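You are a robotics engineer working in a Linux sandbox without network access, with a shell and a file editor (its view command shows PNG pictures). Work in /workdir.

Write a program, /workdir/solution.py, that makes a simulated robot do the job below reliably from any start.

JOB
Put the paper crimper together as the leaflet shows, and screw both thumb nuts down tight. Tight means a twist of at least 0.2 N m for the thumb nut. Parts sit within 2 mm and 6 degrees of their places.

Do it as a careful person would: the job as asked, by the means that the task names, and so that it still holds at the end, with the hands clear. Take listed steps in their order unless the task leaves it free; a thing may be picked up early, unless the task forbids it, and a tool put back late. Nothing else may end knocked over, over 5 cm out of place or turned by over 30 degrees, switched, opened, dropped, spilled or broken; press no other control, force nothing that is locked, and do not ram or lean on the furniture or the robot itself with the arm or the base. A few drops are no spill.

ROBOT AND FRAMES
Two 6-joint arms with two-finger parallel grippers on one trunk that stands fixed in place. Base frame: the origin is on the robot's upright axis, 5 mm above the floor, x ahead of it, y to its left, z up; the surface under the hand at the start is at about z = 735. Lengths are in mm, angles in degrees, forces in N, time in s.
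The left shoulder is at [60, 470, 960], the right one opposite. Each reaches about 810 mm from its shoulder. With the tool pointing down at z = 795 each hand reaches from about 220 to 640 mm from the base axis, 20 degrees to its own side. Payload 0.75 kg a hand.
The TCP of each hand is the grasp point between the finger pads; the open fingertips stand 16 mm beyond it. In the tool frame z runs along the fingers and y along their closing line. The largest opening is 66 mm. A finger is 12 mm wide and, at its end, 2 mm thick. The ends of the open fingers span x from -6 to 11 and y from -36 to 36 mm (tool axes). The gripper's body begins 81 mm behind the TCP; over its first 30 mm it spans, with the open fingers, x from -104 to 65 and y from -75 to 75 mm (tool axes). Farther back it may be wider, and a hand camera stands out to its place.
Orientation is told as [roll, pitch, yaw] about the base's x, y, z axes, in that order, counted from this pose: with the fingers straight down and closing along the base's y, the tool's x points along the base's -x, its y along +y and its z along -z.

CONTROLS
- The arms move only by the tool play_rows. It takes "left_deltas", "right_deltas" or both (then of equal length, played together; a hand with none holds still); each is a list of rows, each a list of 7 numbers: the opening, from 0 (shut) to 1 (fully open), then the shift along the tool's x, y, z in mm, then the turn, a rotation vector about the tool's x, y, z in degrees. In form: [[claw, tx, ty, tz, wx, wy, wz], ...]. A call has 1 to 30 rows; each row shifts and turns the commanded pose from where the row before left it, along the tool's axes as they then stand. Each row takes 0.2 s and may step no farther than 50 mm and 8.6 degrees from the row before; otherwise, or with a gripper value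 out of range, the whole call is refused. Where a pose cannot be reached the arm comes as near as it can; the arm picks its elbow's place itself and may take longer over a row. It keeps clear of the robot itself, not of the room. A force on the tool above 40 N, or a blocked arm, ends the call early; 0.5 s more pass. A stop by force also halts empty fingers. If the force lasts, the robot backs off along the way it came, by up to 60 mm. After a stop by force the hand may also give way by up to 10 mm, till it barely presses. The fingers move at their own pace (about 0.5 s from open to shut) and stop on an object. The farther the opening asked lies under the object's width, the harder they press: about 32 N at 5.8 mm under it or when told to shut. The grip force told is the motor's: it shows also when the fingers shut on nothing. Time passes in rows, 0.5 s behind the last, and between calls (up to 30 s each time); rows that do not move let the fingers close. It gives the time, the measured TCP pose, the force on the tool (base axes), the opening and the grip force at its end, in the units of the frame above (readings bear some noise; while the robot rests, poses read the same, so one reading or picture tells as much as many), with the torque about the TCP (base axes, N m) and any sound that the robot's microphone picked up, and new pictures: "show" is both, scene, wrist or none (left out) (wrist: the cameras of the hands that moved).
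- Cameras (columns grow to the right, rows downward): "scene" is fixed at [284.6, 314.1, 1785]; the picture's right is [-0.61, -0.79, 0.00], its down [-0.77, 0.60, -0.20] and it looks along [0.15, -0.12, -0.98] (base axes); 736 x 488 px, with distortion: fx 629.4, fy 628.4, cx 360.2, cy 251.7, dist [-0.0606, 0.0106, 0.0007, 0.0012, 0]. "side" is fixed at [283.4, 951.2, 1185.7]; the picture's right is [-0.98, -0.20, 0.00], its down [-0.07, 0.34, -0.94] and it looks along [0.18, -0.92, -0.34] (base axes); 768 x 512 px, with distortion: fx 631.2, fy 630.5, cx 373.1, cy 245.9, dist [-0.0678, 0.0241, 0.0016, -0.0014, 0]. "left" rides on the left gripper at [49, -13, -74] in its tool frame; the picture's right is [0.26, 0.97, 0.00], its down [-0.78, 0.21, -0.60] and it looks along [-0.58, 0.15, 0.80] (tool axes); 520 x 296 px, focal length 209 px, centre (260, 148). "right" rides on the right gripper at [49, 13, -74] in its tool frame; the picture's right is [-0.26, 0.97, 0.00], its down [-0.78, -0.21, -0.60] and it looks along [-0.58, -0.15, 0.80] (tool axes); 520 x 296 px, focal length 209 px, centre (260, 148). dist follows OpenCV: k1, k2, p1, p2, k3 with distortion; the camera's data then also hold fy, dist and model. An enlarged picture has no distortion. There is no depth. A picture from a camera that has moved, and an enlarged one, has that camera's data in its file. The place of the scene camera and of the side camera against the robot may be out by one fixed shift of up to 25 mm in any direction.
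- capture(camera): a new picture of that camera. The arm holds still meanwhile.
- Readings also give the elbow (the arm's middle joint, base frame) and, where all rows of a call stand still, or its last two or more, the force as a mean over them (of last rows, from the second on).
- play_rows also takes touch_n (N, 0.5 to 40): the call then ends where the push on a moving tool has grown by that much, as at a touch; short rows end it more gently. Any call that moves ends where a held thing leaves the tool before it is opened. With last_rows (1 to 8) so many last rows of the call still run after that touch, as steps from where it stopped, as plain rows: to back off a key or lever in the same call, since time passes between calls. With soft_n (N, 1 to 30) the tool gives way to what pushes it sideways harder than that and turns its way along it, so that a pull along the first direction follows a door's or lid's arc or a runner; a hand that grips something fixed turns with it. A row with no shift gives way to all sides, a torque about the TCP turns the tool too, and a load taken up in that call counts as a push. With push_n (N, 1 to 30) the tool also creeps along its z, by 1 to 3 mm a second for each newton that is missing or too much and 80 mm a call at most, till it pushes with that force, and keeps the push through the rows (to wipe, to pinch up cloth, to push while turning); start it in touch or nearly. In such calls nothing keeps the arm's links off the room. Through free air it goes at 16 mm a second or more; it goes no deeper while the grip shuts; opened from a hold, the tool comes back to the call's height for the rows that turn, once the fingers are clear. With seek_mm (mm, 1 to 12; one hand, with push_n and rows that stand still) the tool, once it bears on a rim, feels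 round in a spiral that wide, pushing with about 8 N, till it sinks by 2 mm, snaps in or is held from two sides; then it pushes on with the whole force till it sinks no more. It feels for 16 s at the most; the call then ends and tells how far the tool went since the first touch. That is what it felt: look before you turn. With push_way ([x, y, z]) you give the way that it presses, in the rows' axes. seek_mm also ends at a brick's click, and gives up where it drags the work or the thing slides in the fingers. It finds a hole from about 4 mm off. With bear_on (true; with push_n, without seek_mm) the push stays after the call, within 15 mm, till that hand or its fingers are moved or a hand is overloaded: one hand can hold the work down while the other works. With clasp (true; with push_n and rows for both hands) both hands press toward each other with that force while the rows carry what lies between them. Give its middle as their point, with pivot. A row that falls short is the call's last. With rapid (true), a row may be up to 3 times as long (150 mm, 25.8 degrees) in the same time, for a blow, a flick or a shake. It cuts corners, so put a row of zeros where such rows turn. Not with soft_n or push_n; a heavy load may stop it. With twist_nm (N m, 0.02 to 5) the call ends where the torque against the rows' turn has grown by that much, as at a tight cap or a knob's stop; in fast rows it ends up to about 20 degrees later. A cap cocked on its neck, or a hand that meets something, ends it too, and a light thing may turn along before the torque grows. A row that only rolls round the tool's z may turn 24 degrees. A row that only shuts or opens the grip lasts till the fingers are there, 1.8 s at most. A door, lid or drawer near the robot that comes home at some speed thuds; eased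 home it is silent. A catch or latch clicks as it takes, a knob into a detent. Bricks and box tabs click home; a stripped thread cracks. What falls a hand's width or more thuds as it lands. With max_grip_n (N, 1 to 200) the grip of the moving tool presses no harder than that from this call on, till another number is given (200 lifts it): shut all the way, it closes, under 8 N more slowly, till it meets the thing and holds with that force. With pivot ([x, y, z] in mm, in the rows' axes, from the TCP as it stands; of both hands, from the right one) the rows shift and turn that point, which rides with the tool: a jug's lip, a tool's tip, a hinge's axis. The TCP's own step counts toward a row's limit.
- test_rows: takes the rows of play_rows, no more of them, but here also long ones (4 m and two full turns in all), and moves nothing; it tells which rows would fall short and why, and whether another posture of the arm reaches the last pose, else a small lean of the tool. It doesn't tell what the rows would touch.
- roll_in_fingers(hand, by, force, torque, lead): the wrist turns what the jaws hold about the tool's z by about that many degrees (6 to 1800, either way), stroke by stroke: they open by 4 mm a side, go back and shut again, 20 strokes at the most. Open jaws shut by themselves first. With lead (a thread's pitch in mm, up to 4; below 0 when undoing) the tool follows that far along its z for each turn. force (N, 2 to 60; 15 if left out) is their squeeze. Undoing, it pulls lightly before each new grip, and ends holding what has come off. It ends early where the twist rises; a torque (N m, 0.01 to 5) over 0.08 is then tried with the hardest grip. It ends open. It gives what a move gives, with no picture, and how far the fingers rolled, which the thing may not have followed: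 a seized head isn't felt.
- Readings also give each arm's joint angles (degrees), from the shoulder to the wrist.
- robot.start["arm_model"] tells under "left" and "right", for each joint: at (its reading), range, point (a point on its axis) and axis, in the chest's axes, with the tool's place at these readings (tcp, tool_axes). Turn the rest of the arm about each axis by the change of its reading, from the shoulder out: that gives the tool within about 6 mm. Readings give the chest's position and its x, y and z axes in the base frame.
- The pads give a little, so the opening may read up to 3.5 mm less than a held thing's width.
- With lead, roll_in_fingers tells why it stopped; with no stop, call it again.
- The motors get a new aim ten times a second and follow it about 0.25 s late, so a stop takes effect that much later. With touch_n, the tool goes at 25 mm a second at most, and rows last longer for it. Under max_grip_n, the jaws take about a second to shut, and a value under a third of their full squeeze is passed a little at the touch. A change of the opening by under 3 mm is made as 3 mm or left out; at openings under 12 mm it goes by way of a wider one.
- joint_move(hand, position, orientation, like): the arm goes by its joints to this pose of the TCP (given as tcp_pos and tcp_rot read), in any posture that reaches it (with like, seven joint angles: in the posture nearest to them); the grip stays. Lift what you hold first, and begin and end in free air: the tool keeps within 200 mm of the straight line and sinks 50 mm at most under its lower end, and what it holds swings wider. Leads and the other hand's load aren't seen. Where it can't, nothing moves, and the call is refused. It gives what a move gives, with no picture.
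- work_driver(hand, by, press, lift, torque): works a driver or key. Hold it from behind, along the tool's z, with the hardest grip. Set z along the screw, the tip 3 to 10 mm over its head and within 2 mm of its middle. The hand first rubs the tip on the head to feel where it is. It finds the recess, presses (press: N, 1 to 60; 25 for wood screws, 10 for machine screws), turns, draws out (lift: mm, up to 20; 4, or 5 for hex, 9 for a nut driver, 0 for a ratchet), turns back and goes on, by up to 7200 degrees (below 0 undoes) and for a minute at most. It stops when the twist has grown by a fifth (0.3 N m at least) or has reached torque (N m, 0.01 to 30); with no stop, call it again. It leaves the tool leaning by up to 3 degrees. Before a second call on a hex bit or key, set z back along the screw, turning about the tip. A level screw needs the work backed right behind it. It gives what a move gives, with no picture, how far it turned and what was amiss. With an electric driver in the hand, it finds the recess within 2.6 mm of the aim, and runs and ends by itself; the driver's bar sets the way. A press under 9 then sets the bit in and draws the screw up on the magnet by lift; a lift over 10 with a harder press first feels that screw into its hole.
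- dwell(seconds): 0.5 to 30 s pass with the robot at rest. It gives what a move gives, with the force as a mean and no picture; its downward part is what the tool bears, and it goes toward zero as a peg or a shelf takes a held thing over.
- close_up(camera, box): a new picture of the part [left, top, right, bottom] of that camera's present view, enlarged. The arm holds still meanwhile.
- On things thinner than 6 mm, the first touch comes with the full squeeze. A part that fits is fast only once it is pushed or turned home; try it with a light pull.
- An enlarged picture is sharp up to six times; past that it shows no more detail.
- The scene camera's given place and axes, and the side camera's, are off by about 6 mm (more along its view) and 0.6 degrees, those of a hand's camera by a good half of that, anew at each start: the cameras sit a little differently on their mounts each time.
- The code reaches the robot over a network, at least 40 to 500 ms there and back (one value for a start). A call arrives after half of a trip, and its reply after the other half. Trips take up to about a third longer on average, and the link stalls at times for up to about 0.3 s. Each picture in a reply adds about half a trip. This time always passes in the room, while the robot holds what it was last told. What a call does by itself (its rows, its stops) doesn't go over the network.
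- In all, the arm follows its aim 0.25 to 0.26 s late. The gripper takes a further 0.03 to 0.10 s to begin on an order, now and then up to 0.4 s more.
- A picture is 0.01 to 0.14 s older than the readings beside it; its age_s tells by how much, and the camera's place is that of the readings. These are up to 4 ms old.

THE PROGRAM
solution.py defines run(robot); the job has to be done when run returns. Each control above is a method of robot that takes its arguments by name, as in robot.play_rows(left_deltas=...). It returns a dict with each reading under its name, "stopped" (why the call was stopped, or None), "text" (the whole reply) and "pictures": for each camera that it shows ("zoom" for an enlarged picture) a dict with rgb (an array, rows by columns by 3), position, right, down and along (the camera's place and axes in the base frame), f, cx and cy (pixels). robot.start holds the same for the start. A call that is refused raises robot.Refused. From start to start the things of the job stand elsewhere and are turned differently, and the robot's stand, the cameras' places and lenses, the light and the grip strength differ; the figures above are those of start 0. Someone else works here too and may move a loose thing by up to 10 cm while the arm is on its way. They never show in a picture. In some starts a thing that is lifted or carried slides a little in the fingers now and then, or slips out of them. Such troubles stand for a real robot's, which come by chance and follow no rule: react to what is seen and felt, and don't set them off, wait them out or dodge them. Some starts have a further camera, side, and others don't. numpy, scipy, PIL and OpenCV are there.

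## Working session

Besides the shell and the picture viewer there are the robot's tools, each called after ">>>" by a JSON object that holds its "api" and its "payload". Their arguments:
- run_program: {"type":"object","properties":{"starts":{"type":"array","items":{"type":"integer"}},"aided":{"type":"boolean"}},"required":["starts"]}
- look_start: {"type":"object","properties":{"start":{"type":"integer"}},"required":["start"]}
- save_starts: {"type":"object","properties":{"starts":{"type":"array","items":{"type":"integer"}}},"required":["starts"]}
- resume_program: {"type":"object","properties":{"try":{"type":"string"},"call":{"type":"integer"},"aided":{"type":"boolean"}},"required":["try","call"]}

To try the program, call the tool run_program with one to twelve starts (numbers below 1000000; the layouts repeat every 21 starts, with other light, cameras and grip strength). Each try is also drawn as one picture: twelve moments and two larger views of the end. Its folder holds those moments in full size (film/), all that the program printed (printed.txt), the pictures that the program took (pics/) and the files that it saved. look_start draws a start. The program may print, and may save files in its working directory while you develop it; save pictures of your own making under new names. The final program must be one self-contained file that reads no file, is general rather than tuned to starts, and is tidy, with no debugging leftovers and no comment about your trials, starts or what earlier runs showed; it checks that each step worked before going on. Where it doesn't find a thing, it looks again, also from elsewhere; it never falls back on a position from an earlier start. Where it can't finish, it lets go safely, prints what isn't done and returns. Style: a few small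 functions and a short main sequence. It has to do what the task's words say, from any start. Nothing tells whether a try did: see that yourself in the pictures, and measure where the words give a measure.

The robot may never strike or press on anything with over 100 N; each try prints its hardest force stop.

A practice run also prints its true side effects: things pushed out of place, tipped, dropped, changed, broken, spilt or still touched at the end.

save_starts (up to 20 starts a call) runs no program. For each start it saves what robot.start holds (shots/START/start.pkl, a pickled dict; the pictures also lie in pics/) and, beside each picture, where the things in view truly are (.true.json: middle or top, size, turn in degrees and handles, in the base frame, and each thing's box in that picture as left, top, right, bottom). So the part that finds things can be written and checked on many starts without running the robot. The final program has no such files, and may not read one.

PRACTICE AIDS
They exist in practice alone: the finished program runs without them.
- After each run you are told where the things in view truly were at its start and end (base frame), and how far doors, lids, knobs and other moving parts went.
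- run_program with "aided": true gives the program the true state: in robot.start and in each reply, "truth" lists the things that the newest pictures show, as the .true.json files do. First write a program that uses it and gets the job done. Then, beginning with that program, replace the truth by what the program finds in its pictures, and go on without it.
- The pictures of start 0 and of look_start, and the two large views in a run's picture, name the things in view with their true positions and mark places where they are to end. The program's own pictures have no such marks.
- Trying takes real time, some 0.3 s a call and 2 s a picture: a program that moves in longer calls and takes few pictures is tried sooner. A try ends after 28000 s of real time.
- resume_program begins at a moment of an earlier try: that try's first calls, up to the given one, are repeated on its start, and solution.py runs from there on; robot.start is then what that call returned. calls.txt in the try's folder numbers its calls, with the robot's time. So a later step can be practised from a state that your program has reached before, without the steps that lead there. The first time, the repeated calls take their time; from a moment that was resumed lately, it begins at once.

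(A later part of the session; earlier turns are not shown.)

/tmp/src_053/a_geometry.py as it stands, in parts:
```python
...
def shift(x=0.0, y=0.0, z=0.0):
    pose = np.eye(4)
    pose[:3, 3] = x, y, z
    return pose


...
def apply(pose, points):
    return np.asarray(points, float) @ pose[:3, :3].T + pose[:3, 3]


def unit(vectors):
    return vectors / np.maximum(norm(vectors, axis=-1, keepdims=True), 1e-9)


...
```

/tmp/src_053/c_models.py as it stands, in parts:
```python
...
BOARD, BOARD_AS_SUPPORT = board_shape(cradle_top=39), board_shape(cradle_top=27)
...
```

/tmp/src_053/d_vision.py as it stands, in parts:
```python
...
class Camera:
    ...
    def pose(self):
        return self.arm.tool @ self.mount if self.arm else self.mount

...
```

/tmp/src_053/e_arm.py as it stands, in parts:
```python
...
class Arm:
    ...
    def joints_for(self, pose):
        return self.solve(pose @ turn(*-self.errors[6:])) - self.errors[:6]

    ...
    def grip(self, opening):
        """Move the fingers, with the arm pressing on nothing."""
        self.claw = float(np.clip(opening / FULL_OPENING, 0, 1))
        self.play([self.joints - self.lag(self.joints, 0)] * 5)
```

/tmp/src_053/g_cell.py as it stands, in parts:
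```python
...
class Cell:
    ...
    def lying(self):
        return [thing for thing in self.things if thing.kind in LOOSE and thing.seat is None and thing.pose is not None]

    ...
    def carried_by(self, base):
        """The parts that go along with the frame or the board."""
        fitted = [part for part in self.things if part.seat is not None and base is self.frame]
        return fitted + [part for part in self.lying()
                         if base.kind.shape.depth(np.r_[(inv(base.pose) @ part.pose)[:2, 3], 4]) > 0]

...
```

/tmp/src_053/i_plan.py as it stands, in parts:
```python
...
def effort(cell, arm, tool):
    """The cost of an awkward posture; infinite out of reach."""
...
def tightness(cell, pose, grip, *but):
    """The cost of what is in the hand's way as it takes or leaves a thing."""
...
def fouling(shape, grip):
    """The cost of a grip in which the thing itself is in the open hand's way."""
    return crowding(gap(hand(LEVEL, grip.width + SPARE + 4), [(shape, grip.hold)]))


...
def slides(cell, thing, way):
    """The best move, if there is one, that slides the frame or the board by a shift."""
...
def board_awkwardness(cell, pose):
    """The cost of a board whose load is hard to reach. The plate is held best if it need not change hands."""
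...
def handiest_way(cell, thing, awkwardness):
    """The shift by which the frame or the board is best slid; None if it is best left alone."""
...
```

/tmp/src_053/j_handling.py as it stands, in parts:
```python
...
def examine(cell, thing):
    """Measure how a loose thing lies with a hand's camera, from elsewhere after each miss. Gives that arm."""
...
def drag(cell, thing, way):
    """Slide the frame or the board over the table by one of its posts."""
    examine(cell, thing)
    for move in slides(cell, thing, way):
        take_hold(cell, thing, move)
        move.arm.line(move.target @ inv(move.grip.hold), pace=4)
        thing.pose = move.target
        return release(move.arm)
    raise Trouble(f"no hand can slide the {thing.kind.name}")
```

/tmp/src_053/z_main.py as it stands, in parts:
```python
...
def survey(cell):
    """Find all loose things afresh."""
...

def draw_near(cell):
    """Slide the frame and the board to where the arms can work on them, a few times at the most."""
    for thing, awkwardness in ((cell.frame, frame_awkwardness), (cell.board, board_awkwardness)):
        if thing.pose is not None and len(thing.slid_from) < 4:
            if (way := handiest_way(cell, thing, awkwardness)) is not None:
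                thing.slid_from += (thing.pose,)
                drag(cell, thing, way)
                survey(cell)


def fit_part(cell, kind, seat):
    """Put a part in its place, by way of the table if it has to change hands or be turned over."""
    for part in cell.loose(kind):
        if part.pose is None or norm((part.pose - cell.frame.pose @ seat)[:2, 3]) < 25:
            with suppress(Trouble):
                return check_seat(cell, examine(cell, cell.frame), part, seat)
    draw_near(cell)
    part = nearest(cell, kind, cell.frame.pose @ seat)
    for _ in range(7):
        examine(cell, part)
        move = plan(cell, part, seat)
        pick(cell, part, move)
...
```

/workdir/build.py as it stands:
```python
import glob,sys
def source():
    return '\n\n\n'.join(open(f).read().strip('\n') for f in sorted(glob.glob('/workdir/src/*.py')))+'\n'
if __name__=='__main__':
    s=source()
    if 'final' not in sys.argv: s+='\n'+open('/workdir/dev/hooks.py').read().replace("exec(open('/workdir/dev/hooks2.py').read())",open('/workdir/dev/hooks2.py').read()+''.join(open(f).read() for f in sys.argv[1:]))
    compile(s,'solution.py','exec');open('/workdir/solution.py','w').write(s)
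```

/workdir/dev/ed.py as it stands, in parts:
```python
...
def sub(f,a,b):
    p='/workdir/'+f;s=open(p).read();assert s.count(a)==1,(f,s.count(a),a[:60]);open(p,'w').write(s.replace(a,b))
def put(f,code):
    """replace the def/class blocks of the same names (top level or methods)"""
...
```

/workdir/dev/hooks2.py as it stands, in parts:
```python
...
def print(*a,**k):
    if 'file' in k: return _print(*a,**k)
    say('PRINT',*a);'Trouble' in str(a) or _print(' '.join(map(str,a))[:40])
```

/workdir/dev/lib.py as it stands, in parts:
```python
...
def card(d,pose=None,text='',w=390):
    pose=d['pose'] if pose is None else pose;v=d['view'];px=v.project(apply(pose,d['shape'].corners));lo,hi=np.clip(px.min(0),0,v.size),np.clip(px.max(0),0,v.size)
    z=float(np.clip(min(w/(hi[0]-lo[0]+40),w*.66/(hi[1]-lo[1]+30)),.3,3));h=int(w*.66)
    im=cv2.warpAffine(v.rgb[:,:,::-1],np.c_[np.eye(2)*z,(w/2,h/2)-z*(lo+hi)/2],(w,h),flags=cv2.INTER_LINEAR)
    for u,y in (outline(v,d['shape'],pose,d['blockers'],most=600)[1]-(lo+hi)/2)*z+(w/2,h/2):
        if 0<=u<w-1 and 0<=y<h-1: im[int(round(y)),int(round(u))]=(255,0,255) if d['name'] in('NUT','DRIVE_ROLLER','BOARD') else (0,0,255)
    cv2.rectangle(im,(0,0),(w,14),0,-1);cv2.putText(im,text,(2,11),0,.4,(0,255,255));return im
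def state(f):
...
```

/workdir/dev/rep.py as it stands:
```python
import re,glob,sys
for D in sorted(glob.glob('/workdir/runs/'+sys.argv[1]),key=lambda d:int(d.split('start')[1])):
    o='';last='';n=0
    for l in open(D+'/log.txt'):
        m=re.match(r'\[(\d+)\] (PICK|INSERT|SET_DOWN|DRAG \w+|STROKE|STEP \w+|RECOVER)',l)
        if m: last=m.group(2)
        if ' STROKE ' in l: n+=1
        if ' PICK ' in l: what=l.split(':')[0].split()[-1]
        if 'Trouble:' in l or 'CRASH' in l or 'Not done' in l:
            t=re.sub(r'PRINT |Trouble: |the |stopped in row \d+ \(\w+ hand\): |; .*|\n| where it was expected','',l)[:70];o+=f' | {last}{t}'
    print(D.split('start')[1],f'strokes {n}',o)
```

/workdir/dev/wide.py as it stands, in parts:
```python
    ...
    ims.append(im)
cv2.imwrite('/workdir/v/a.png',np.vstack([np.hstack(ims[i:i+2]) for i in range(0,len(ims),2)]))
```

```bash
cd /workdir/dev && cat > t1.py <<'E'
from lib import *
c=state('053_start353/state_246');R='/workdir/runs/053_start353/'
way=shift(-43.5,11.6);b=c.board
def rep(way):
    for m in slides(c,b,way):
        load=c.carried_by(b);print(m.arm.name,round(m.cost,1),m.grip.width,m.grip.cost,[round(effort(c,m.arm,p@inv(m.grip.hold)),1) for p in(b.pose,way@b.pose)],fouling(BOARD,m.grip),tightness(c,b.pose,m.grip,b),tightness(c,way@b.pose,m.grip,b,*load),m.arm.joints_for(b.pose@inv(m.grip.hold)),inv(m.grip.hold)[:3,3])
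rep(way)
b.pose=load(glob.glob(R+'dbg/144_*.pkl')[0])['pose'];print('after',b.pose[:3,3]);rep(way)
w=handiest_way(c,b,board_awkwardness);print(w if w is None else w[:2,3],board_awkwardness(c,b.pose))
if w is not None: rep(w)
for name,pt in (('a',(-30,-6,20)),('b',(-110,-6,20)),('c',(-40,-72,13)),('d',(-100,-72,13))):
    p=apply(b.pose,pt);print(name,p,[round(norm((p-a.shoulder)[:2])) for a in c.arms])
print([(t.kind.name,(inv(b.pose)@t.pose)[:3,3]) for t in c.lying()])
d=load(glob.glob(R+'dbg/144_*.pkl')[0]);cv2.imwrite('/workdir/v/a.png',card(d,w=780))
E
python t1.py; grep -n "def board_shape" -A12 ../src/c_models.py
```

```text
left 20.7 30 8 [np.float64(7.3), np.float64(2.1)] 0.0 0.0 8.018032988864329 [-31.08  66.67  35.86 -21.61  67.83  66.81] [-112.51   -6.     36.11]
after [557.25 -20.7  730.54]
[-45.   0.] 15.54706718963491
left 12.8 30 8 [np.float64(7.3), np.float64(2.3)] 0.0 0.0 0.0 [-30.91  66.84  35.67 -21.62  68.06  66.81] [-112.51   -6.     36.11]
a [553.47   9.63 750.59] [675, 688]
b [559.16  89.42 750.68] [628, 750]
c [488.32  24.31 743.82] [618, 654]
d [492.6   84.16 743.89] [580, 703]
[('drive roller', array([-69.92,  59.92,  32.42])), ('upper roller', array([-69.91,  -5.73,  32.57])), ('top plate', array([-65.05, -74.4 ,  24.73])), ('thumb nut', array([ 257.72, -221.33,    8.6 ])), ('thumb nut', array([252.78, 139.41,  12.34])), ('bearing block', array([  21.53, -124.25,   10.92])), ('bearing block', array([  -7.46, -238.34,    8.25]))]
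49:def board_shape(cradle_top):
50-    bodies = [box((-135, 135), (-110, 110), (0, 8))]
51-    bodies += [box((x - 3, x + 3), (-90, -54), (4, 20)) for x in (-90, -40)]
52-    bodies += [lathe([(3, 4), (3, 16)], x, -72) for x in (55, 105)]
53-    for x, y in product((-110, -30), (59, -6)):
54-        bodies += [box((x - 4, x + 4), (y + low, y + high), (4, top))
55-                   for low, high, top in ((-15, -9, cradle_top), (-9, 9, 27), (9, 15, cradle_top))]
56-    return Shape(bodies, 1.0, top=8.1)
57-
58-
59-def finger_shape(side):
60-    waist = box((-16.8, 15.6), (4.2, 22.1), [-25])
61-    wedge = np.vstack([box((-1.8, 8.1), (0, 2.07), [16]), waist])
```

View /workdir/v/a.png

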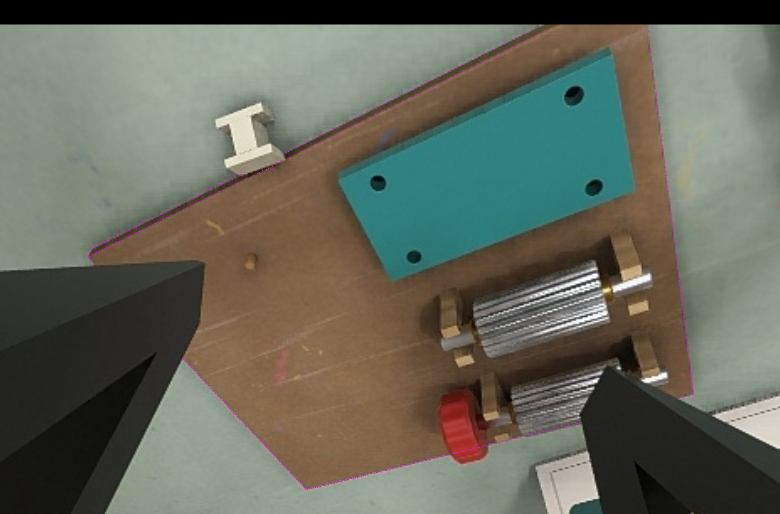

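```bash
cd /workdir && for s in 345 350; do ls runs/053_start$s | tr '\n' ' '; echo; tail -5 runs/053_start$s/log.txt | cut -c1-150; tail -2 runs/053_start$s/calls.txt; du -sh runs/053_start$s; done; du -sh runs/053_start344 runs/052_start323
```

```text
dbg log.txt pics printed.txt solution.py state_0.pkl state_121.pkl state_1212.pkl state_259.pkl state_347.pkl state_383.pkl state_443.pkl state_552.pkl state_595.pkl state_854.pkl 
[1220]    leaflet: [687.6 274.4 745.7] yaw -84.4 tilt 0.0
[1220]    frame: [533.5 257.7 745. ] yaw -94.1 tilt 0.0
[1220]    parts board: [512.3   6.7 745.7] yaw -82.8 tilt 0.0
[1220] PRINT The crimper is assembled and both thumb nuts are tight.
[1220] cpu 225.1
169M	runs/053_start345
calls.txt dbg film film.png log.txt pics printed.txt solution.py state_0.pkl state_110.pkl state_1274.pkl state_217.pkl state_379.pkl state_444.pkl state_546.pkl state_629.pkl state_668.pkl state_912.pkl 
[1281]    leaflet: [679.2 171.7 734.3] yaw -79.0 tilt 0.0
[1281]    frame: [495.6 268.7 733.6] yaw -77.4 tilt 0.0
[1281]    parts board: [ 523.7 -116.   734.3] yaw -80.7 tilt 0.0
[1281] PRINT The crimper is assembled and both thumb nuts are tight.
[1281] cpu 288.0
1280 2313.5 s close_up
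1281 2314.8 s close_up
165M	runs/053_start350
161M	runs/053_start344
228M	runs/052_start323tail: cannot open 'runs/053_start345/calls.txt' for reading: No such file or directory
```

```bash
cd /workdir/dev && python - <<'E'
from ed import *
put('src/z_main.py','''
def draw_near(cell):
    """Slide the frame and the board to where the arms can work on them, a few times at the most."""
    for thing, awkwardness in ((cell.frame, frame_awkwardness), (cell.board, board_awkwardness)):
        if thing.pose is None or len(thing.slid_from) > 3 or handiest_way(cell, thing, awkwardness) is None:
            continue
        examine(cell, thing)
        if (way := handiest_way(cell, thing, awkwardness)) is not None:
            thing.slid_from += (thing.pose,)
            drag(cell, thing, way)
            survey(cell)


def tidy_up(cell):
    board = cell.board
    if board.slid_from and board.pose is not None:
        back = (board.slid_from[0] - board.pose)[:2, 3]
        if norm(back) > 35:
            examine(cell, board)
            drag(cell, board, shift(*back - 15 * unit(back)))
''')
sub('src/j_handling.py','''posts."""
    examine(cell, thing)
''','''posts."""
''')
E
cd .. ; for s in 344:573 347:425 348:122 349:906 350:452; do grep -B3 "^\[${s#*:}\] PRINT" runs/053_start${s%:*}/log.txt | cut -c1-170; grep -A14 "^\[${s#*:}\] PRINT" runs/053_start${s%:*}/log.txt | grep "block:\|nut:" | cut -c1-100; echo; done
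```

```text
[568]   check_seat block d284 0.74 moved [ 0.3 -0.2 -1.4 -1.   0.5  0. ] in frame [39.7  0.2 88.6] yaw -180.0 tilt 1.1
[568] STEP fit_part bearing block t 937.1
[573]   sight FAILED bearing block dbg 286 0.18
[573] PRINT Trouble: the bearing block is not where it was expected
[595]    thumb nut: [ 337.4 -119.8  754.3] yaw -179.9 tilt 179.7
[595]    thumb nut: [300.6 -89.2 754.2] yaw -0.3 tilt 0.0
[595]    bearing block: [ 435.3 -333.2  754.2] yaw 36.2 tilt 0.0
[598] PICK bearing block: [ 435.7 -332.1  754.9] yaw 36.0 tilt 0.2 | right lean 0 w 20 cost 0 final 

[420]   examine block d237 0.85 moved [-0.5 -1.   1.  -0.5 -0.1  1.1] 
[420] PICK bearing block: [ 470.7 -116.3  764.6] yaw 64.0 tilt 0.5 | right lean 5 w 20 cost 1 final False t 619.4
[425]   sight FAILED bearing block dbg 238 0.10
[425] PRINT Trouble: the bearing block is not where it was expected
[447]    thumb nut: [ 577.8 -248.9  755.6] yaw -0.4 tilt 0.0
[447]    thumb nut: [287.2 -87.8 758.6] yaw 118.8 tilt 52.5
[447]    bearing block: [ 417.8 -135.3  763.4] yaw 62.4 tilt 0.0
[447]    bearing block: [ 570.6 -151.8  763.6] yaw 10.6 tilt 0.0
[450] PICK bearing block: [ 421.1 -136.1  764.7] yaw 63.4 tilt 0.3 | right lean 5 w 20 cost 4 final 

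[118]   examine nut d86 0.78 moved [3.2 2.3 1.4 0.4 0.3 0. ] 
[118] PICK thumb nut: [ 478.9 -251.2  751.7] yaw 0.5 tilt 0.5 | right lean 5 w 26 cost 0 final False t 151.4
[122]   sight FAILED thumb nut dbg 87 0.09
[122] PRINT Trouble: the thumb nut is not where it was expected
[154]    thumb nut: [ 394.5 -270.7  750.3] yaw 0.1 tilt 0.0
[154]    thumb nut: [ 343.3 -215.6  750.3] yaw -0.3 tilt 0.0
[154]    bearing block: [ 425.2 -118.8  751.2] yaw -75.8 tilt 21.0
[154]    bearing block: [606.3 -44.4 757.8] yaw 122.9 tilt 0.0
[157] PICK thumb nut: [ 398.1 -270.   751.4] yaw 0.3 tilt 0.4 | right lean 10 w 26 cost 0 final Fals

[894] SET_DOWN [320.   50.  740.9] yaw 15.0 tilt 0.0 t 1477.2
[898]   check_hold nut d361 0.88 moved [ 0.4  0.4 -1.   0.1 -0.  -0. ] 
[906]   sight FAILED thumb nut dbg 363 0.11
[906] PRINT Trouble: the thumb nut is not where it was expected
[914]    thumb nut: [356.  135.3 740.9] yaw 0.7 tilt 0.0
[917] PICK thumb nut: [355.7 134.6 741. ] yaw 1.0 tilt 0.7 | left lean 1 w 26 cost 0 final True t 15

[448]   examine block d230 0.81 moved [ 0.6  0.3 -1.6 -0.3  0.3 -0.1] 
[448] PICK bearing block: [640.8  75.6 742.4] yaw 100.2 tilt 0.4 | left lean 35 w 29 cost 25 final False t 780.9
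[452]   sight FAILED bearing block dbg 231 0.13
[452] PRINT Trouble: the bearing block is not where it was expected
[474]    thumb nut: MISSING
[474]    thumb nut: [371.5  92.9 742.3] yaw 0.7 tilt 0.0
[474]    bearing block: [581.  110.6 742.3] yaw 105.2 tilt 0.0
[474]    bearing block: [ 684.5 -146.4  745.4] yaw 114.3 tilt 89.5
```

```bash
cd /workdir/dev && cat mc2.py; export OMP_NUM_THREADS=1 OPENBLAS_NUM_THREADS=1; (timeout 560 python mc.py 'range(1000,1060)' > /tmp/m1.txt 2>&1 & timeout 560 python mc2.py 'range(1000,1060)' > /tmp/m2.txt 2>&1; wait); wc -l /tmp/m1.txt /tmp/m2.txt; tail -3 /tmp/m1.txt | cut -c1-200;tail -3 /tmp/m2.txt | cut -c1-200
```

```text
import os;os.environ['OPENBLAS_NUM_THREADS']='1'
from lib import *
from multiprocessing import Pool
cv2.setNumThreads(1)
D=sorted(glob.glob('/workdir/runs/03[24]_start*')+glob.glob('/workdir/runs/044_start*'))
def job(seed):
    r=np.random.default_rng(seed);d=D[seed%len(D)];k=r.integers(3);kind=[A_DRIVE_ROLLER,AN_UPPER_ROLLER,A_PLATE][k]
    S=sorted(int(f.split('_')[-1][:-4]) for f in glob.glob(d+'/state_*'));c=state(f'{d[14:]}/state_{S[[2,2,5][k]]}')
    if k==0: c.things[3].seat=None;c.things[3].pose=c.board.pose@shift(-70,59,32)
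    part=c.loose(kind)[0];home=part.pose
    if home is None: return 'x',[0],0
    for _ in range(99):
        p=standing(kind.shape,levelled(home)@shift(r.normal(0,25),r.normal(0,55))@turn(z=r.normal(0,20)),c.table)
        while gap([(kind.shape,p)],[(LEAFLET,c.leaflet.pose)])<0: p=shift(x=-1)@p
        p=c.landed(part,p,UP,130)
        if lowest(kind.shape,p)<c.table+(9.5 if k<2 else 40) and p[0,3]>225: break
    part.pose=p;seat=shift(z=[47,77,102][k]);t=time.time();out=[]
    info=f"{seed} {d[-3:]} {kind.name[:5]} {apply(inv(c.board.pose),p[:3,3]).round()} yaw {heading(p[:,0]):.0f} reach {min(a.beyond(p[:3,3],0) for a in c.arms):.0f} near {[(x.kind.name[-6:],round(g)) for x in c.things if x is not part and x.seat is None and x.pose is not None and (g:=gap([(kind.shape,shift(z=9*(x is c.board))@p)],[(x.kind.shape,x.pose)],40))<(8 if x is c.board else 15)]}"
    try:
        for _ in range(7):
            m=plan(c,part,seat);out.append((round(m.cost),m.grip.width))
            if m.final: break
            part.pose=c.landed(part,m.target)
        else: out.append('LOOP')
    except Trouble: out.append('FAIL')
    return info,out,round(time.time()-t)
if __name__=='__main__':
    R=Pool(2).map(job,eval(sys.argv[1]),1)
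    for r in R:
        if isinstance(r[1][-1],str): print(*r)
    print(len(R),'moves',np.bincount([len(r[1]) for r in R]),'shaft',sum(', 10)' in str(r[1]) for r in R),'time max',max(r[2] for r in R))
  2 /tmp/m1.txt
 10 /tmp/m2.txt
 12 total
1021 124 block att1 [655. 165.] h0 reach 669 near [('eaflet', -6)] ['FAIL'] 2
60 moves [ 0  5 25 24  4  2] time max 84
1047 113 drive [-63. 109.  24.] yaw -94 reach 707 near [] ['FAIL'] 2
1054 121 drive [-89. 153.  19.] yaw -121 reach 754 near [('eaflet', -4)] ['FAIL'] 1
60 moves [ 0 35 25] shaft 8 time max 5
```

```bash
cd /workdir && python build.py dev/x_scr.py; rm -rf /tmp/src_054; cp -r src /tmp/src_054
```

```text
(no output)
```

>>> {"api": "run_program", "payload": {"starts": [353,345,350,352,354,355,357,358,359,360,361,362]}}

```text
start 353: the program ran to its end; ended at 1995 s after 1207 calls; force stops 0; side effects: none; picture: runs/054_start353/film.png
truly, at the start (base frame, mm): crimper frame middle [520.0, 250.0, 792.0], turned -79.0 degrees; drive roller middle [622.0, 32.0, 765.0], turned 83.0 degrees; upper roller middle [558.0, 47.0, 765.0], turned -97.0 degrees; bearing block middle [649.0, -179.0, 742.0], turned 70.0 degrees; bearing block middle [381.0, 47.0, 741.0], turned -100.0 degrees; top plate middle [490.0, 47.0, 757.0], turned -94.0 degrees; thumb nut middle [535.0, -248.0, 741.0], turned 58.0 degrees; thumb nut middle [477.0, -245.0, 741.0], turned -51.0 degrees; crimper parts board middle [558.0, -23.0, 752.0], turned -94.0 degrees
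truly, at the end (base frame, mm): crimper frame middle [520.0, 250.0, 792.0], turned -79.0 degrees; drive roller middle [522.0, 240.0, 780.0], turned 11.0 degrees; upper roller middle [520.0, 250.0, 809.0], turned -169.0 degrees; bearing block middle [513.0, 289.0, 822.0], turned -79.0 degrees; bearing block middle [527.0, 211.0, 822.0], turned -79.0 degrees; top plate middle [520.0, 250.0, 835.0], turned -79.0 degrees; thumb nut middle [546.0, 214.0, 847.0], turned -151.0 degrees; thumb nut middle [494.0, 285.0, 847.0], turned 106.0 degrees
A thumb nut is down, with 0.39 N m at th
A thumb nut is down, with 0.37 N m at th
The crimper is assembled and both thumb

start 345: the program ran to its end; ended at 2366 s after 1365 calls; force stops 0; side effects: none; picture: runs/054_start345/film.png
truly, at the start (base frame, mm): crimper frame middle [533.0, 260.0, 805.0], turned -94.0 degrees; drive roller middle [594.0, 80.0, 778.0], turned 95.0 degrees; upper roller middle [528.0, 83.0, 778.0], turned -86.0 degrees; bearing block middle [638.0, -45.0, 762.0], turned 63.0 degrees; bearing block middle [436.0, -107.0, 756.0], turned 36.0 degrees; top plate middle [461.0, 69.0, 770.0], turned -83.0 degrees; thumb nut middle [548.0, -167.0, 754.0], turned 178.0 degrees; thumb nut middle [384.0, 105.0, 754.0], turned -142.0 degrees; crimper parts board middle [542.0, 14.0, 765.0], turned -83.0 degrees
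truly, at the end (base frame, mm): crimper frame middle [533.0, 260.0, 805.0], turned -93.0 degrees; drive roller middle [532.0, 250.0, 793.0], turned 176.0 degrees; upper roller middle [533.0, 260.0, 822.0], turned -3.0 degrees; bearing block middle [531.0, 221.0, 835.0], turned -94.0 degrees; bearing block middle [535.0, 300.0, 835.0], turned -94.0 degrees; top plate middle [534.0, 260.0, 848.0], turned -94.0 degrees; thumb nut middle [516.0, 301.0, 860.0], turned 170.0 degrees; thumb nut middle [550.0, 219.0, 860.0], turned -46.0 degrees
A thumb nut is down, with 0.29 N m at th
A thumb nut is down, with 0.29 N m at th
The crimper is assembled and both thumb

start 350: the program ran to its end; ended at 2146 s after 1174 calls; force stops 0; side effects: none; picture: runs/054_start350/film.png
truly, at the start (base frame, mm): crimper frame middle [546.0, 178.0, 795.0], turned -75.0 degrees; drive roller middle [598.0, -55.0, 768.0], turned 101.0 degrees; upper roller middle [532.0, -55.0, 768.0], turned -86.0 degrees; bearing block middle [643.0, 69.0, 744.0], turned 100.0 degrees; bearing block middle [477.0, -226.0, 752.0], turned -168.0 degrees; top plate middle [466.0, -72.0, 760.0], turned -80.0 degrees; thumb nut middle [418.0, 208.0, 744.0], turned -148.0 degrees; thumb nut middle [643.0, -236.0, 752.0], turned -169.0 degrees; crimper parts board middle [549.0, -124.0, 756.0], turned -80.0 degrees
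truly, at the end (base frame, mm): crimper frame middle [500.0, 243.0, 795.0], turned -78.0 degrees; drive roller middle [503.0, 233.0, 783.0], turned -168.0 degrees; upper roller middle [500.0, 243.0, 813.0], turned -168.0 degrees; bearing block middle [509.0, 204.0, 826.0], turned 102.0 degrees; bearing block middle [492.0, 282.0, 826.0], turned 103.0 degrees; top plate middle [500.0, 243.0, 838.0], turned -78.0 degrees; thumb nut middle [527.0, 208.0, 850.0], turned 99.0 degrees; thumb nut middle [473.0, 278.0, 850.0], turned 20.0 degrees
A thumb nut is down, with 0.39 N m at th
A thumb nut is down, with 0.41 N m at th
The crimper is assembled and both thumb

start 352: the program ran to its end; ended at 1984 s after 1186 calls; force stops 0; side effects: none; picture: runs/054_start352/film.png
truly, at the start (base frame, mm): crimper frame middle [530.0, 115.0, 806.0], turned -86.0 degrees; drive roller middle [618.0, -70.0, 779.0], turned 84.0 degrees; upper roller middle [553.0, -58.0, 779.0], turned -92.0 degrees; bearing block middle [637.0, -307.0, 755.0], turned 136.0 degrees; bearing block middle [302.0, -144.0, 755.0], turned 150.0 degrees; top plate middle [485.0, -60.0, 771.0], turned -92.0 degrees; thumb nut middle [282.0, 45.0, 755.0], turned 28.0 degrees; thumb nut middle [453.0, -267.0, 758.0], turned 8.0 degrees; crimper parts board middle [556.0, -128.0, 766.0], turned -92.0 degrees
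truly, at the end (base frame, mm): crimper frame middle [492.0, 231.0, 806.0], turned -89.0 degrees; drive roller middle [492.0, 220.0, 794.0], turned -179.0 degrees; upper roller middle [491.0, 230.0, 823.0], turned -179.0 degrees; bearing block middle [491.0, 270.0, 836.0], turned -89.0 degrees; bearing block middle [492.0, 190.0, 836.0], turned -89.0 degrees; top plate middle [491.0, 231.0, 849.0], turned -89.0 degrees; thumb nut middle [511.0, 191.0, 861.0], turned 177.0 degrees; thumb nut middle [472.0, 270.0, 861.0], turned 150.0 degrees
A thumb nut is down, with 0.36 N m at th
A thumb nut is down, with 0.43 N m at th
The crimper is assembled and both thumb

start 354: the program ran to its end; ended at 1871 s after 1137 calls; force stops 0; side effects: none; picture: runs/054_start354/film.png
truly, at the start (base frame, mm): crimper frame middle [546.0, 234.0, 803.0], turned -77.0 degrees; drive roller middle [600.0, 42.0, 776.0], turned 98.0 degrees; upper roller middle [535.0, 40.0, 776.0], turned -73.0 degrees; bearing block middle [445.0, -292.0, 752.0], turned 81.0 degrees; bearing block middle [515.0, -136.0, 760.0], turned -119.0 degrees; top plate middle [469.0, 22.0, 768.0], turned -79.0 degrees; thumb nut middle [401.0, -144.0, 752.0], turned -67.0 degrees; thumb nut middle [614.0, -227.0, 752.0], turned -160.0 degrees; crimper parts board middle [553.0, -28.0, 764.0], turned -79.0 degrees
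truly, at the end (base frame, mm): crimper frame middle [516.0, 270.0, 803.0], turned -80.0 degrees; drive roller middle [518.0, 259.0, 791.0], turned -170.0 degrees; upper roller middle [516.0, 270.0, 821.0], turned -170.0 degrees; bearing block middle [523.0, 231.0, 834.0], turned 100.0 degrees; bearing block middle [509.0, 309.0, 834.0], turned 100.0 degrees; top plate middle [516.0, 271.0, 846.0], turned -80.0 degrees; thumb nut middle [490.0, 306.0, 858.0], turned -111.0 degrees; thumb nut middle [541.0, 234.0, 858.0], turned -101.0 degrees
A thumb nut is down, with 0.33 N m at th
A thumb nut is down, with 0.34 N m at th
The crimper is assembled and both thumb

start 355: the program ran to its end; ended at 1666 s after 972 calls; force stops 0; side effects: none; picture: runs/054_start355/film.png
truly, at the start (base frame, mm): crimper frame middle [489.0, 323.0, 805.0], turned -101.0 degrees; drive roller middle [584.0, 88.0, 778.0], turned 88.0 degrees; upper roller middle [519.0, 96.0, 778.0], turned -84.0 degrees; bearing block middle [642.0, 164.0, 756.0], turned 120.0 degrees; bearing block middle [301.0, 107.0, 755.0], turned -166.0 degrees; top plate middle [451.0, 88.0, 770.0], turned -87.0 degrees; thumb nut middle [486.0, -12.0, 762.0], turned 160.0 degrees; thumb nut middle [283.0, 56.0, 754.0], turned 166.0 degrees; crimper parts board middle [527.0, 26.0, 766.0], turned -87.0 degrees; crimper leaflet middle [773.0, 317.0, 879.0], turned -89.0 degrees; bee stand middle [709.0, 382.0, 1382.0], turned -86.0 degrees
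truly, at the end (base frame, mm): crimper frame middle [489.0, 323.0, 805.0], turned -101.0 degrees; drive roller middle [487.0, 314.0, 793.0], turned 169.0 degrees; upper roller middle [489.0, 324.0, 823.0], turned 169.0 degrees; bearing block middle [481.0, 285.0, 836.0], turned 79.0 degrees; bearing block middle [497.0, 363.0, 836.0], turned -101.0 degrees; top plate middle [489.0, 324.0, 848.0], turned -101.0 degrees; thumb nut middle [478.0, 366.0, 860.0], turned 52.0 degrees; thumb nut middle [500.0, 280.0, 860.0], turned 97.0 degrees
A thumb nut is down, with 0.36 N m at th
A thumb nut is down, with 0.39 N m at th
The crimper is assembled and both thumb

start 357: the program ran to its end; ended at 1765 s after 1032 calls; force stops 0; side effects: none; picture: runs/054_start357/film.png
truly, at the start (base frame, mm): crimper frame middle [562.0, 288.0, 805.0], turned -94.0 degrees; drive roller middle [565.0, 66.0, 778.0], turned 87.0 degrees; upper roller middle [500.0, 76.0, 778.0], turned -84.0 degrees; bearing block middle [497.0, -111.0, 762.0], turned -7.0 degrees; bearing block middle [472.0, -69.0, 762.0], turned -72.0 degrees; top plate middle [432.0, 70.0, 770.0], turned -90.0 degrees; thumb nut middle [315.0, 104.0, 754.0], turned -107.0 degrees; thumb nut middle [344.0, -187.0, 754.0], turned -148.0 degrees; crimper parts board middle [506.0, 6.0, 765.0], turned -90.0 degrees; crimper leaflet middle [793.0, 250.0, 879.0], turned -97.0 degrees
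truly, at the end (base frame, mm): crimper frame middle [552.0, 309.0, 805.0], turned -93.0 degrees; drive roller middle [552.0, 299.0, 793.0], turned 177.0 degrees; upper roller middle [553.0, 308.0, 822.0], turned 177.0 degrees; bearing block middle [550.0, 269.0, 835.0], turned -93.0 degrees; bearing block middle [554.0, 349.0, 835.0], turned -93.0 degrees; top plate middle [552.0, 309.0, 848.0], turned -93.0 degrees; thumb nut middle [569.0, 268.0, 860.0], turned -137.0 degrees; thumb nut middle [535.0, 350.0, 860.0], turned 20.0 degrees
A thumb nut is down, with 0.38 N m at th
A thumb nut is down, with 0.37 N m at th
The crimper is assembled and both thumb

start 358: the program ran to its end; ended at 1938 s after 1139 calls; force stops 0; side effects: none; picture: runs/054_start358/film.png
truly, at the start (base frame, mm): crimper frame middle [566.0, 90.0, 804.0], turned -77.0 degrees; drive roller middle [569.0, -154.0, 777.0], turned 86.0 degrees; upper roller middle [504.0, -142.0, 777.0], turned -93.0 degrees; bearing block middle [363.0, -290.0, 753.0], turned -177.0 degrees; bearing block middle [491.0, -258.0, 761.0], turned 39.0 degrees; top plate middle [436.0, -146.0, 769.0], turned -91.0 degrees; thumb nut middle [499.0, -324.0, 761.0], turned 5.0 degrees; thumb nut middle [341.0, -163.0, 753.0], turned 40.0 degrees; crimper parts board middle [508.0, -212.0, 764.0], turned -91.0 degrees
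truly, at the end (base frame, mm): crimper frame middle [504.0, 276.0, 804.0], turned -79.0 degrees; drive roller middle [506.0, 266.0, 792.0], turned -169.0 degrees; upper roller middle [504.0, 276.0, 821.0], turned -169.0 degrees; bearing block middle [497.0, 315.0, 834.0], turned -79.0 degrees; bearing block middle [511.0, 237.0, 834.0], turned 101.0 degrees; top plate middle [504.0, 275.0, 847.0], turned -79.0 degrees; thumb nut middle [530.0, 240.0, 859.0], turned 85.0 degrees; thumb nut middle [478.0, 311.0, 859.0], turned 76.0 degrees; crimper parts board middle [496.0, -205.0, 764.0], turned -92.0 degrees
A thumb nut is down, with 0.37 N m at th
A thumb nut is down, with 0.40 N m at th
The crimper is assembled and both thumb

start 359: the program ran to its end; ended at 1910 s after 1145 calls; force stops 0; side effects: none; picture: runs/054_start359/film.png
truly, at the start (base frame, mm): crimper frame middle [543.0, 294.0, 796.0], turned -116.0 degrees; drive roller middle [583.0, 78.0, 769.0], turned 90.0 degrees; upper roller middle [517.0, 84.0, 769.0], turned -88.0 degrees; bearing block middle [470.0, -113.0, 753.0], turned 106.0 degrees; bearing block middle [468.0, 158.0, 746.0], turned -16.0 degrees; top plate middle [450.0, 75.0, 761.0], turned -86.0 degrees; thumb nut middle [480.0, -185.0, 745.0], turned -153.0 degrees; thumb nut middle [303.0, -15.0, 745.0], turned 113.0 degrees; crimper parts board middle [527.0, 15.0, 756.0], turned -86.0 degrees
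truly, at the end (base frame, mm): crimper frame middle [541.0, 294.0, 796.0], turned -116.0 degrees; drive roller middle [537.0, 284.0, 784.0], turned 154.0 degrees; upper roller middle [541.0, 295.0, 813.0], turned -26.0 degrees; bearing block middle [559.0, 330.0, 826.0], turned 64.0 degrees; bearing block middle [524.0, 259.0, 826.0], turned -116.0 degrees; top plate middle [541.0, 294.0, 839.0], turned 64.0 degrees; thumb nut middle [541.0, 250.0, 851.0], turned -46.0 degrees; thumb nut middle [542.0, 339.0, 851.0], turned -102.0 degrees
A thumb nut is down, with 0.31 N m at th
A thumb nut is down, with 0.34 N m at th
The crimper is assembled and both thumb

start 360: the program ran to its end; ended at 1903 s after 1003 calls; force stops 0; side effects: none; picture: runs/054_start360/film.png
truly, at the start (base frame, mm): crimper frame middle [489.0, 314.0, 804.0], turned -77.0 degrees; drive roller middle [544.0, 117.0, 777.0], turned 102.0 degrees; upper roller middle [478.0, 115.0, 777.0], turned -86.0 degrees; bearing block middle [591.0, 119.0, 761.0], turned -178.0 degrees; bearing block middle [561.0, -156.0, 753.0], turned -40.0 degrees; top plate middle [412.0, 97.0, 769.0], turned -79.0 degrees; thumb nut middle [439.0, -158.0, 753.0], turned 33.0 degrees; thumb nut middle [567.0, 22.0, 761.0], turned -113.0 degrees; crimper parts board middle [496.0, 47.0, 764.0], turned -79.0 degrees
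truly, at the end (base frame, mm): crimper frame middle [488.0, 314.0, 804.0], turned -77.0 degrees; drive roller middle [490.0, 304.0, 792.0], turned -167.0 degrees; upper roller middle [488.0, 314.0, 821.0], turned -167.0 degrees; bearing block middle [497.0, 275.0, 834.0], turned 103.0 degrees; bearing block middle [479.0, 352.0, 834.0], turned -77.0 degrees; top plate middle [487.0, 314.0, 847.0], turned -77.0 degrees; thumb nut middle [516.0, 279.0, 859.0], turned -135.0 degrees; thumb nut middle [461.0, 348.0, 859.0], turned 151.0 degrees
A thumb nut is down, with 0.36 N m at th
A thumb nut is down, with 0.40 N m at th
The crimper is assembled and both thumb

start 361: the program ran to its end; ended at 1876 s after 1128 calls; force stops 0; side effects: none; picture: runs/054_start361/film.png
truly, at the start (base frame, mm): crimper frame middle [540.0, 245.0, 806.0], turned -89.0 degrees; drive roller middle [643.0, 57.0, 779.0], turned 95.0 degrees; upper roller middle [578.0, 59.0, 779.0], turned -78.0 degrees; bearing block middle [304.0, 3.0, 755.0], turned 8.0 degrees; bearing block middle [556.0, -205.0, 755.0], turned 68.0 degrees; top plate middle [511.0, 46.0, 771.0], turned -83.0 degrees; thumb nut middle [426.0, -133.0, 755.0], turned 113.0 degrees; thumb nut middle [501.0, -258.0, 755.0], turned -140.0 degrees; crimper parts board middle [591.0, -9.0, 766.0], turned -83.0 degrees
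truly, at the end (base frame, mm): crimper frame middle [527.0, 270.0, 806.0], turned -88.0 degrees; drive roller middle [527.0, 260.0, 794.0], turned -178.0 degrees; upper roller middle [527.0, 270.0, 823.0], turned -178.0 degrees; bearing block middle [528.0, 230.0, 836.0], turned -88.0 degrees; bearing block middle [526.0, 309.0, 836.0], turned -88.0 degrees; top plate middle [526.0, 270.0, 849.0], turned -88.0 degrees; thumb nut middle [507.0, 309.0, 861.0], turned 158.0 degrees; thumb nut middle [547.0, 231.0, 861.0], turned 159.0 degrees
A thumb nut is down, with 0.38 N m at th
A thumb nut is down, with 0.41 N m at th
The crimper is assembled and both thumb

start 362: the program ran to its end; ended at 1880 s after 1028 calls; force stops 0; side effects: none; picture: runs/054_start362/film.png
truly, at the start (base frame, mm): crimper frame middle [455.0, 253.0, 803.0], turned -67.0 degrees; drive roller middle [562.0, 43.0, 776.0], turned 98.0 degrees; upper roller middle [496.0, 43.0, 776.0], turned -78.0 degrees; bearing block middle [509.0, -235.0, 752.0], turned 153.0 degrees; bearing block middle [302.0, -220.0, 752.0], turned -154.0 degrees; top plate middle [430.0, 28.0, 768.0], turned -81.0 degrees; thumb nut middle [565.0, -117.0, 760.0], turned 110.0 degrees; thumb nut middle [502.0, -94.0, 760.0], turned -179.0 degrees; crimper parts board middle [512.0, -25.0, 764.0], turned -81.0 degrees; crimper leaflet middle [770.0, 225.0, 877.0], turned -90.0 degrees
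truly, at the end (base frame, mm): crimper frame middle [455.0, 252.0, 803.0], turned -67.0 degrees; drive roller middle [460.0, 243.0, 791.0], turned -157.0 degrees; upper roller middle [455.0, 252.0, 820.0], turned -157.0 degrees; bearing block middle [470.0, 216.0, 834.0], turned -67.0 degrees; bearing block middle [440.0, 289.0, 834.0], turned -67.0 degrees; top plate middle [455.0, 252.0, 846.0], turned -67.0 degrees; thumb nut middle [488.0, 223.0, 858.0], turned 109.0 degrees; thumb nut middle [422.0, 282.0, 858.0], turned -64.0 degrees
A thumb nut is down, with 0.46 N m at th
A thumb nut is down, with 0.43 N m at th
The crimper is assembled and both thumb
```

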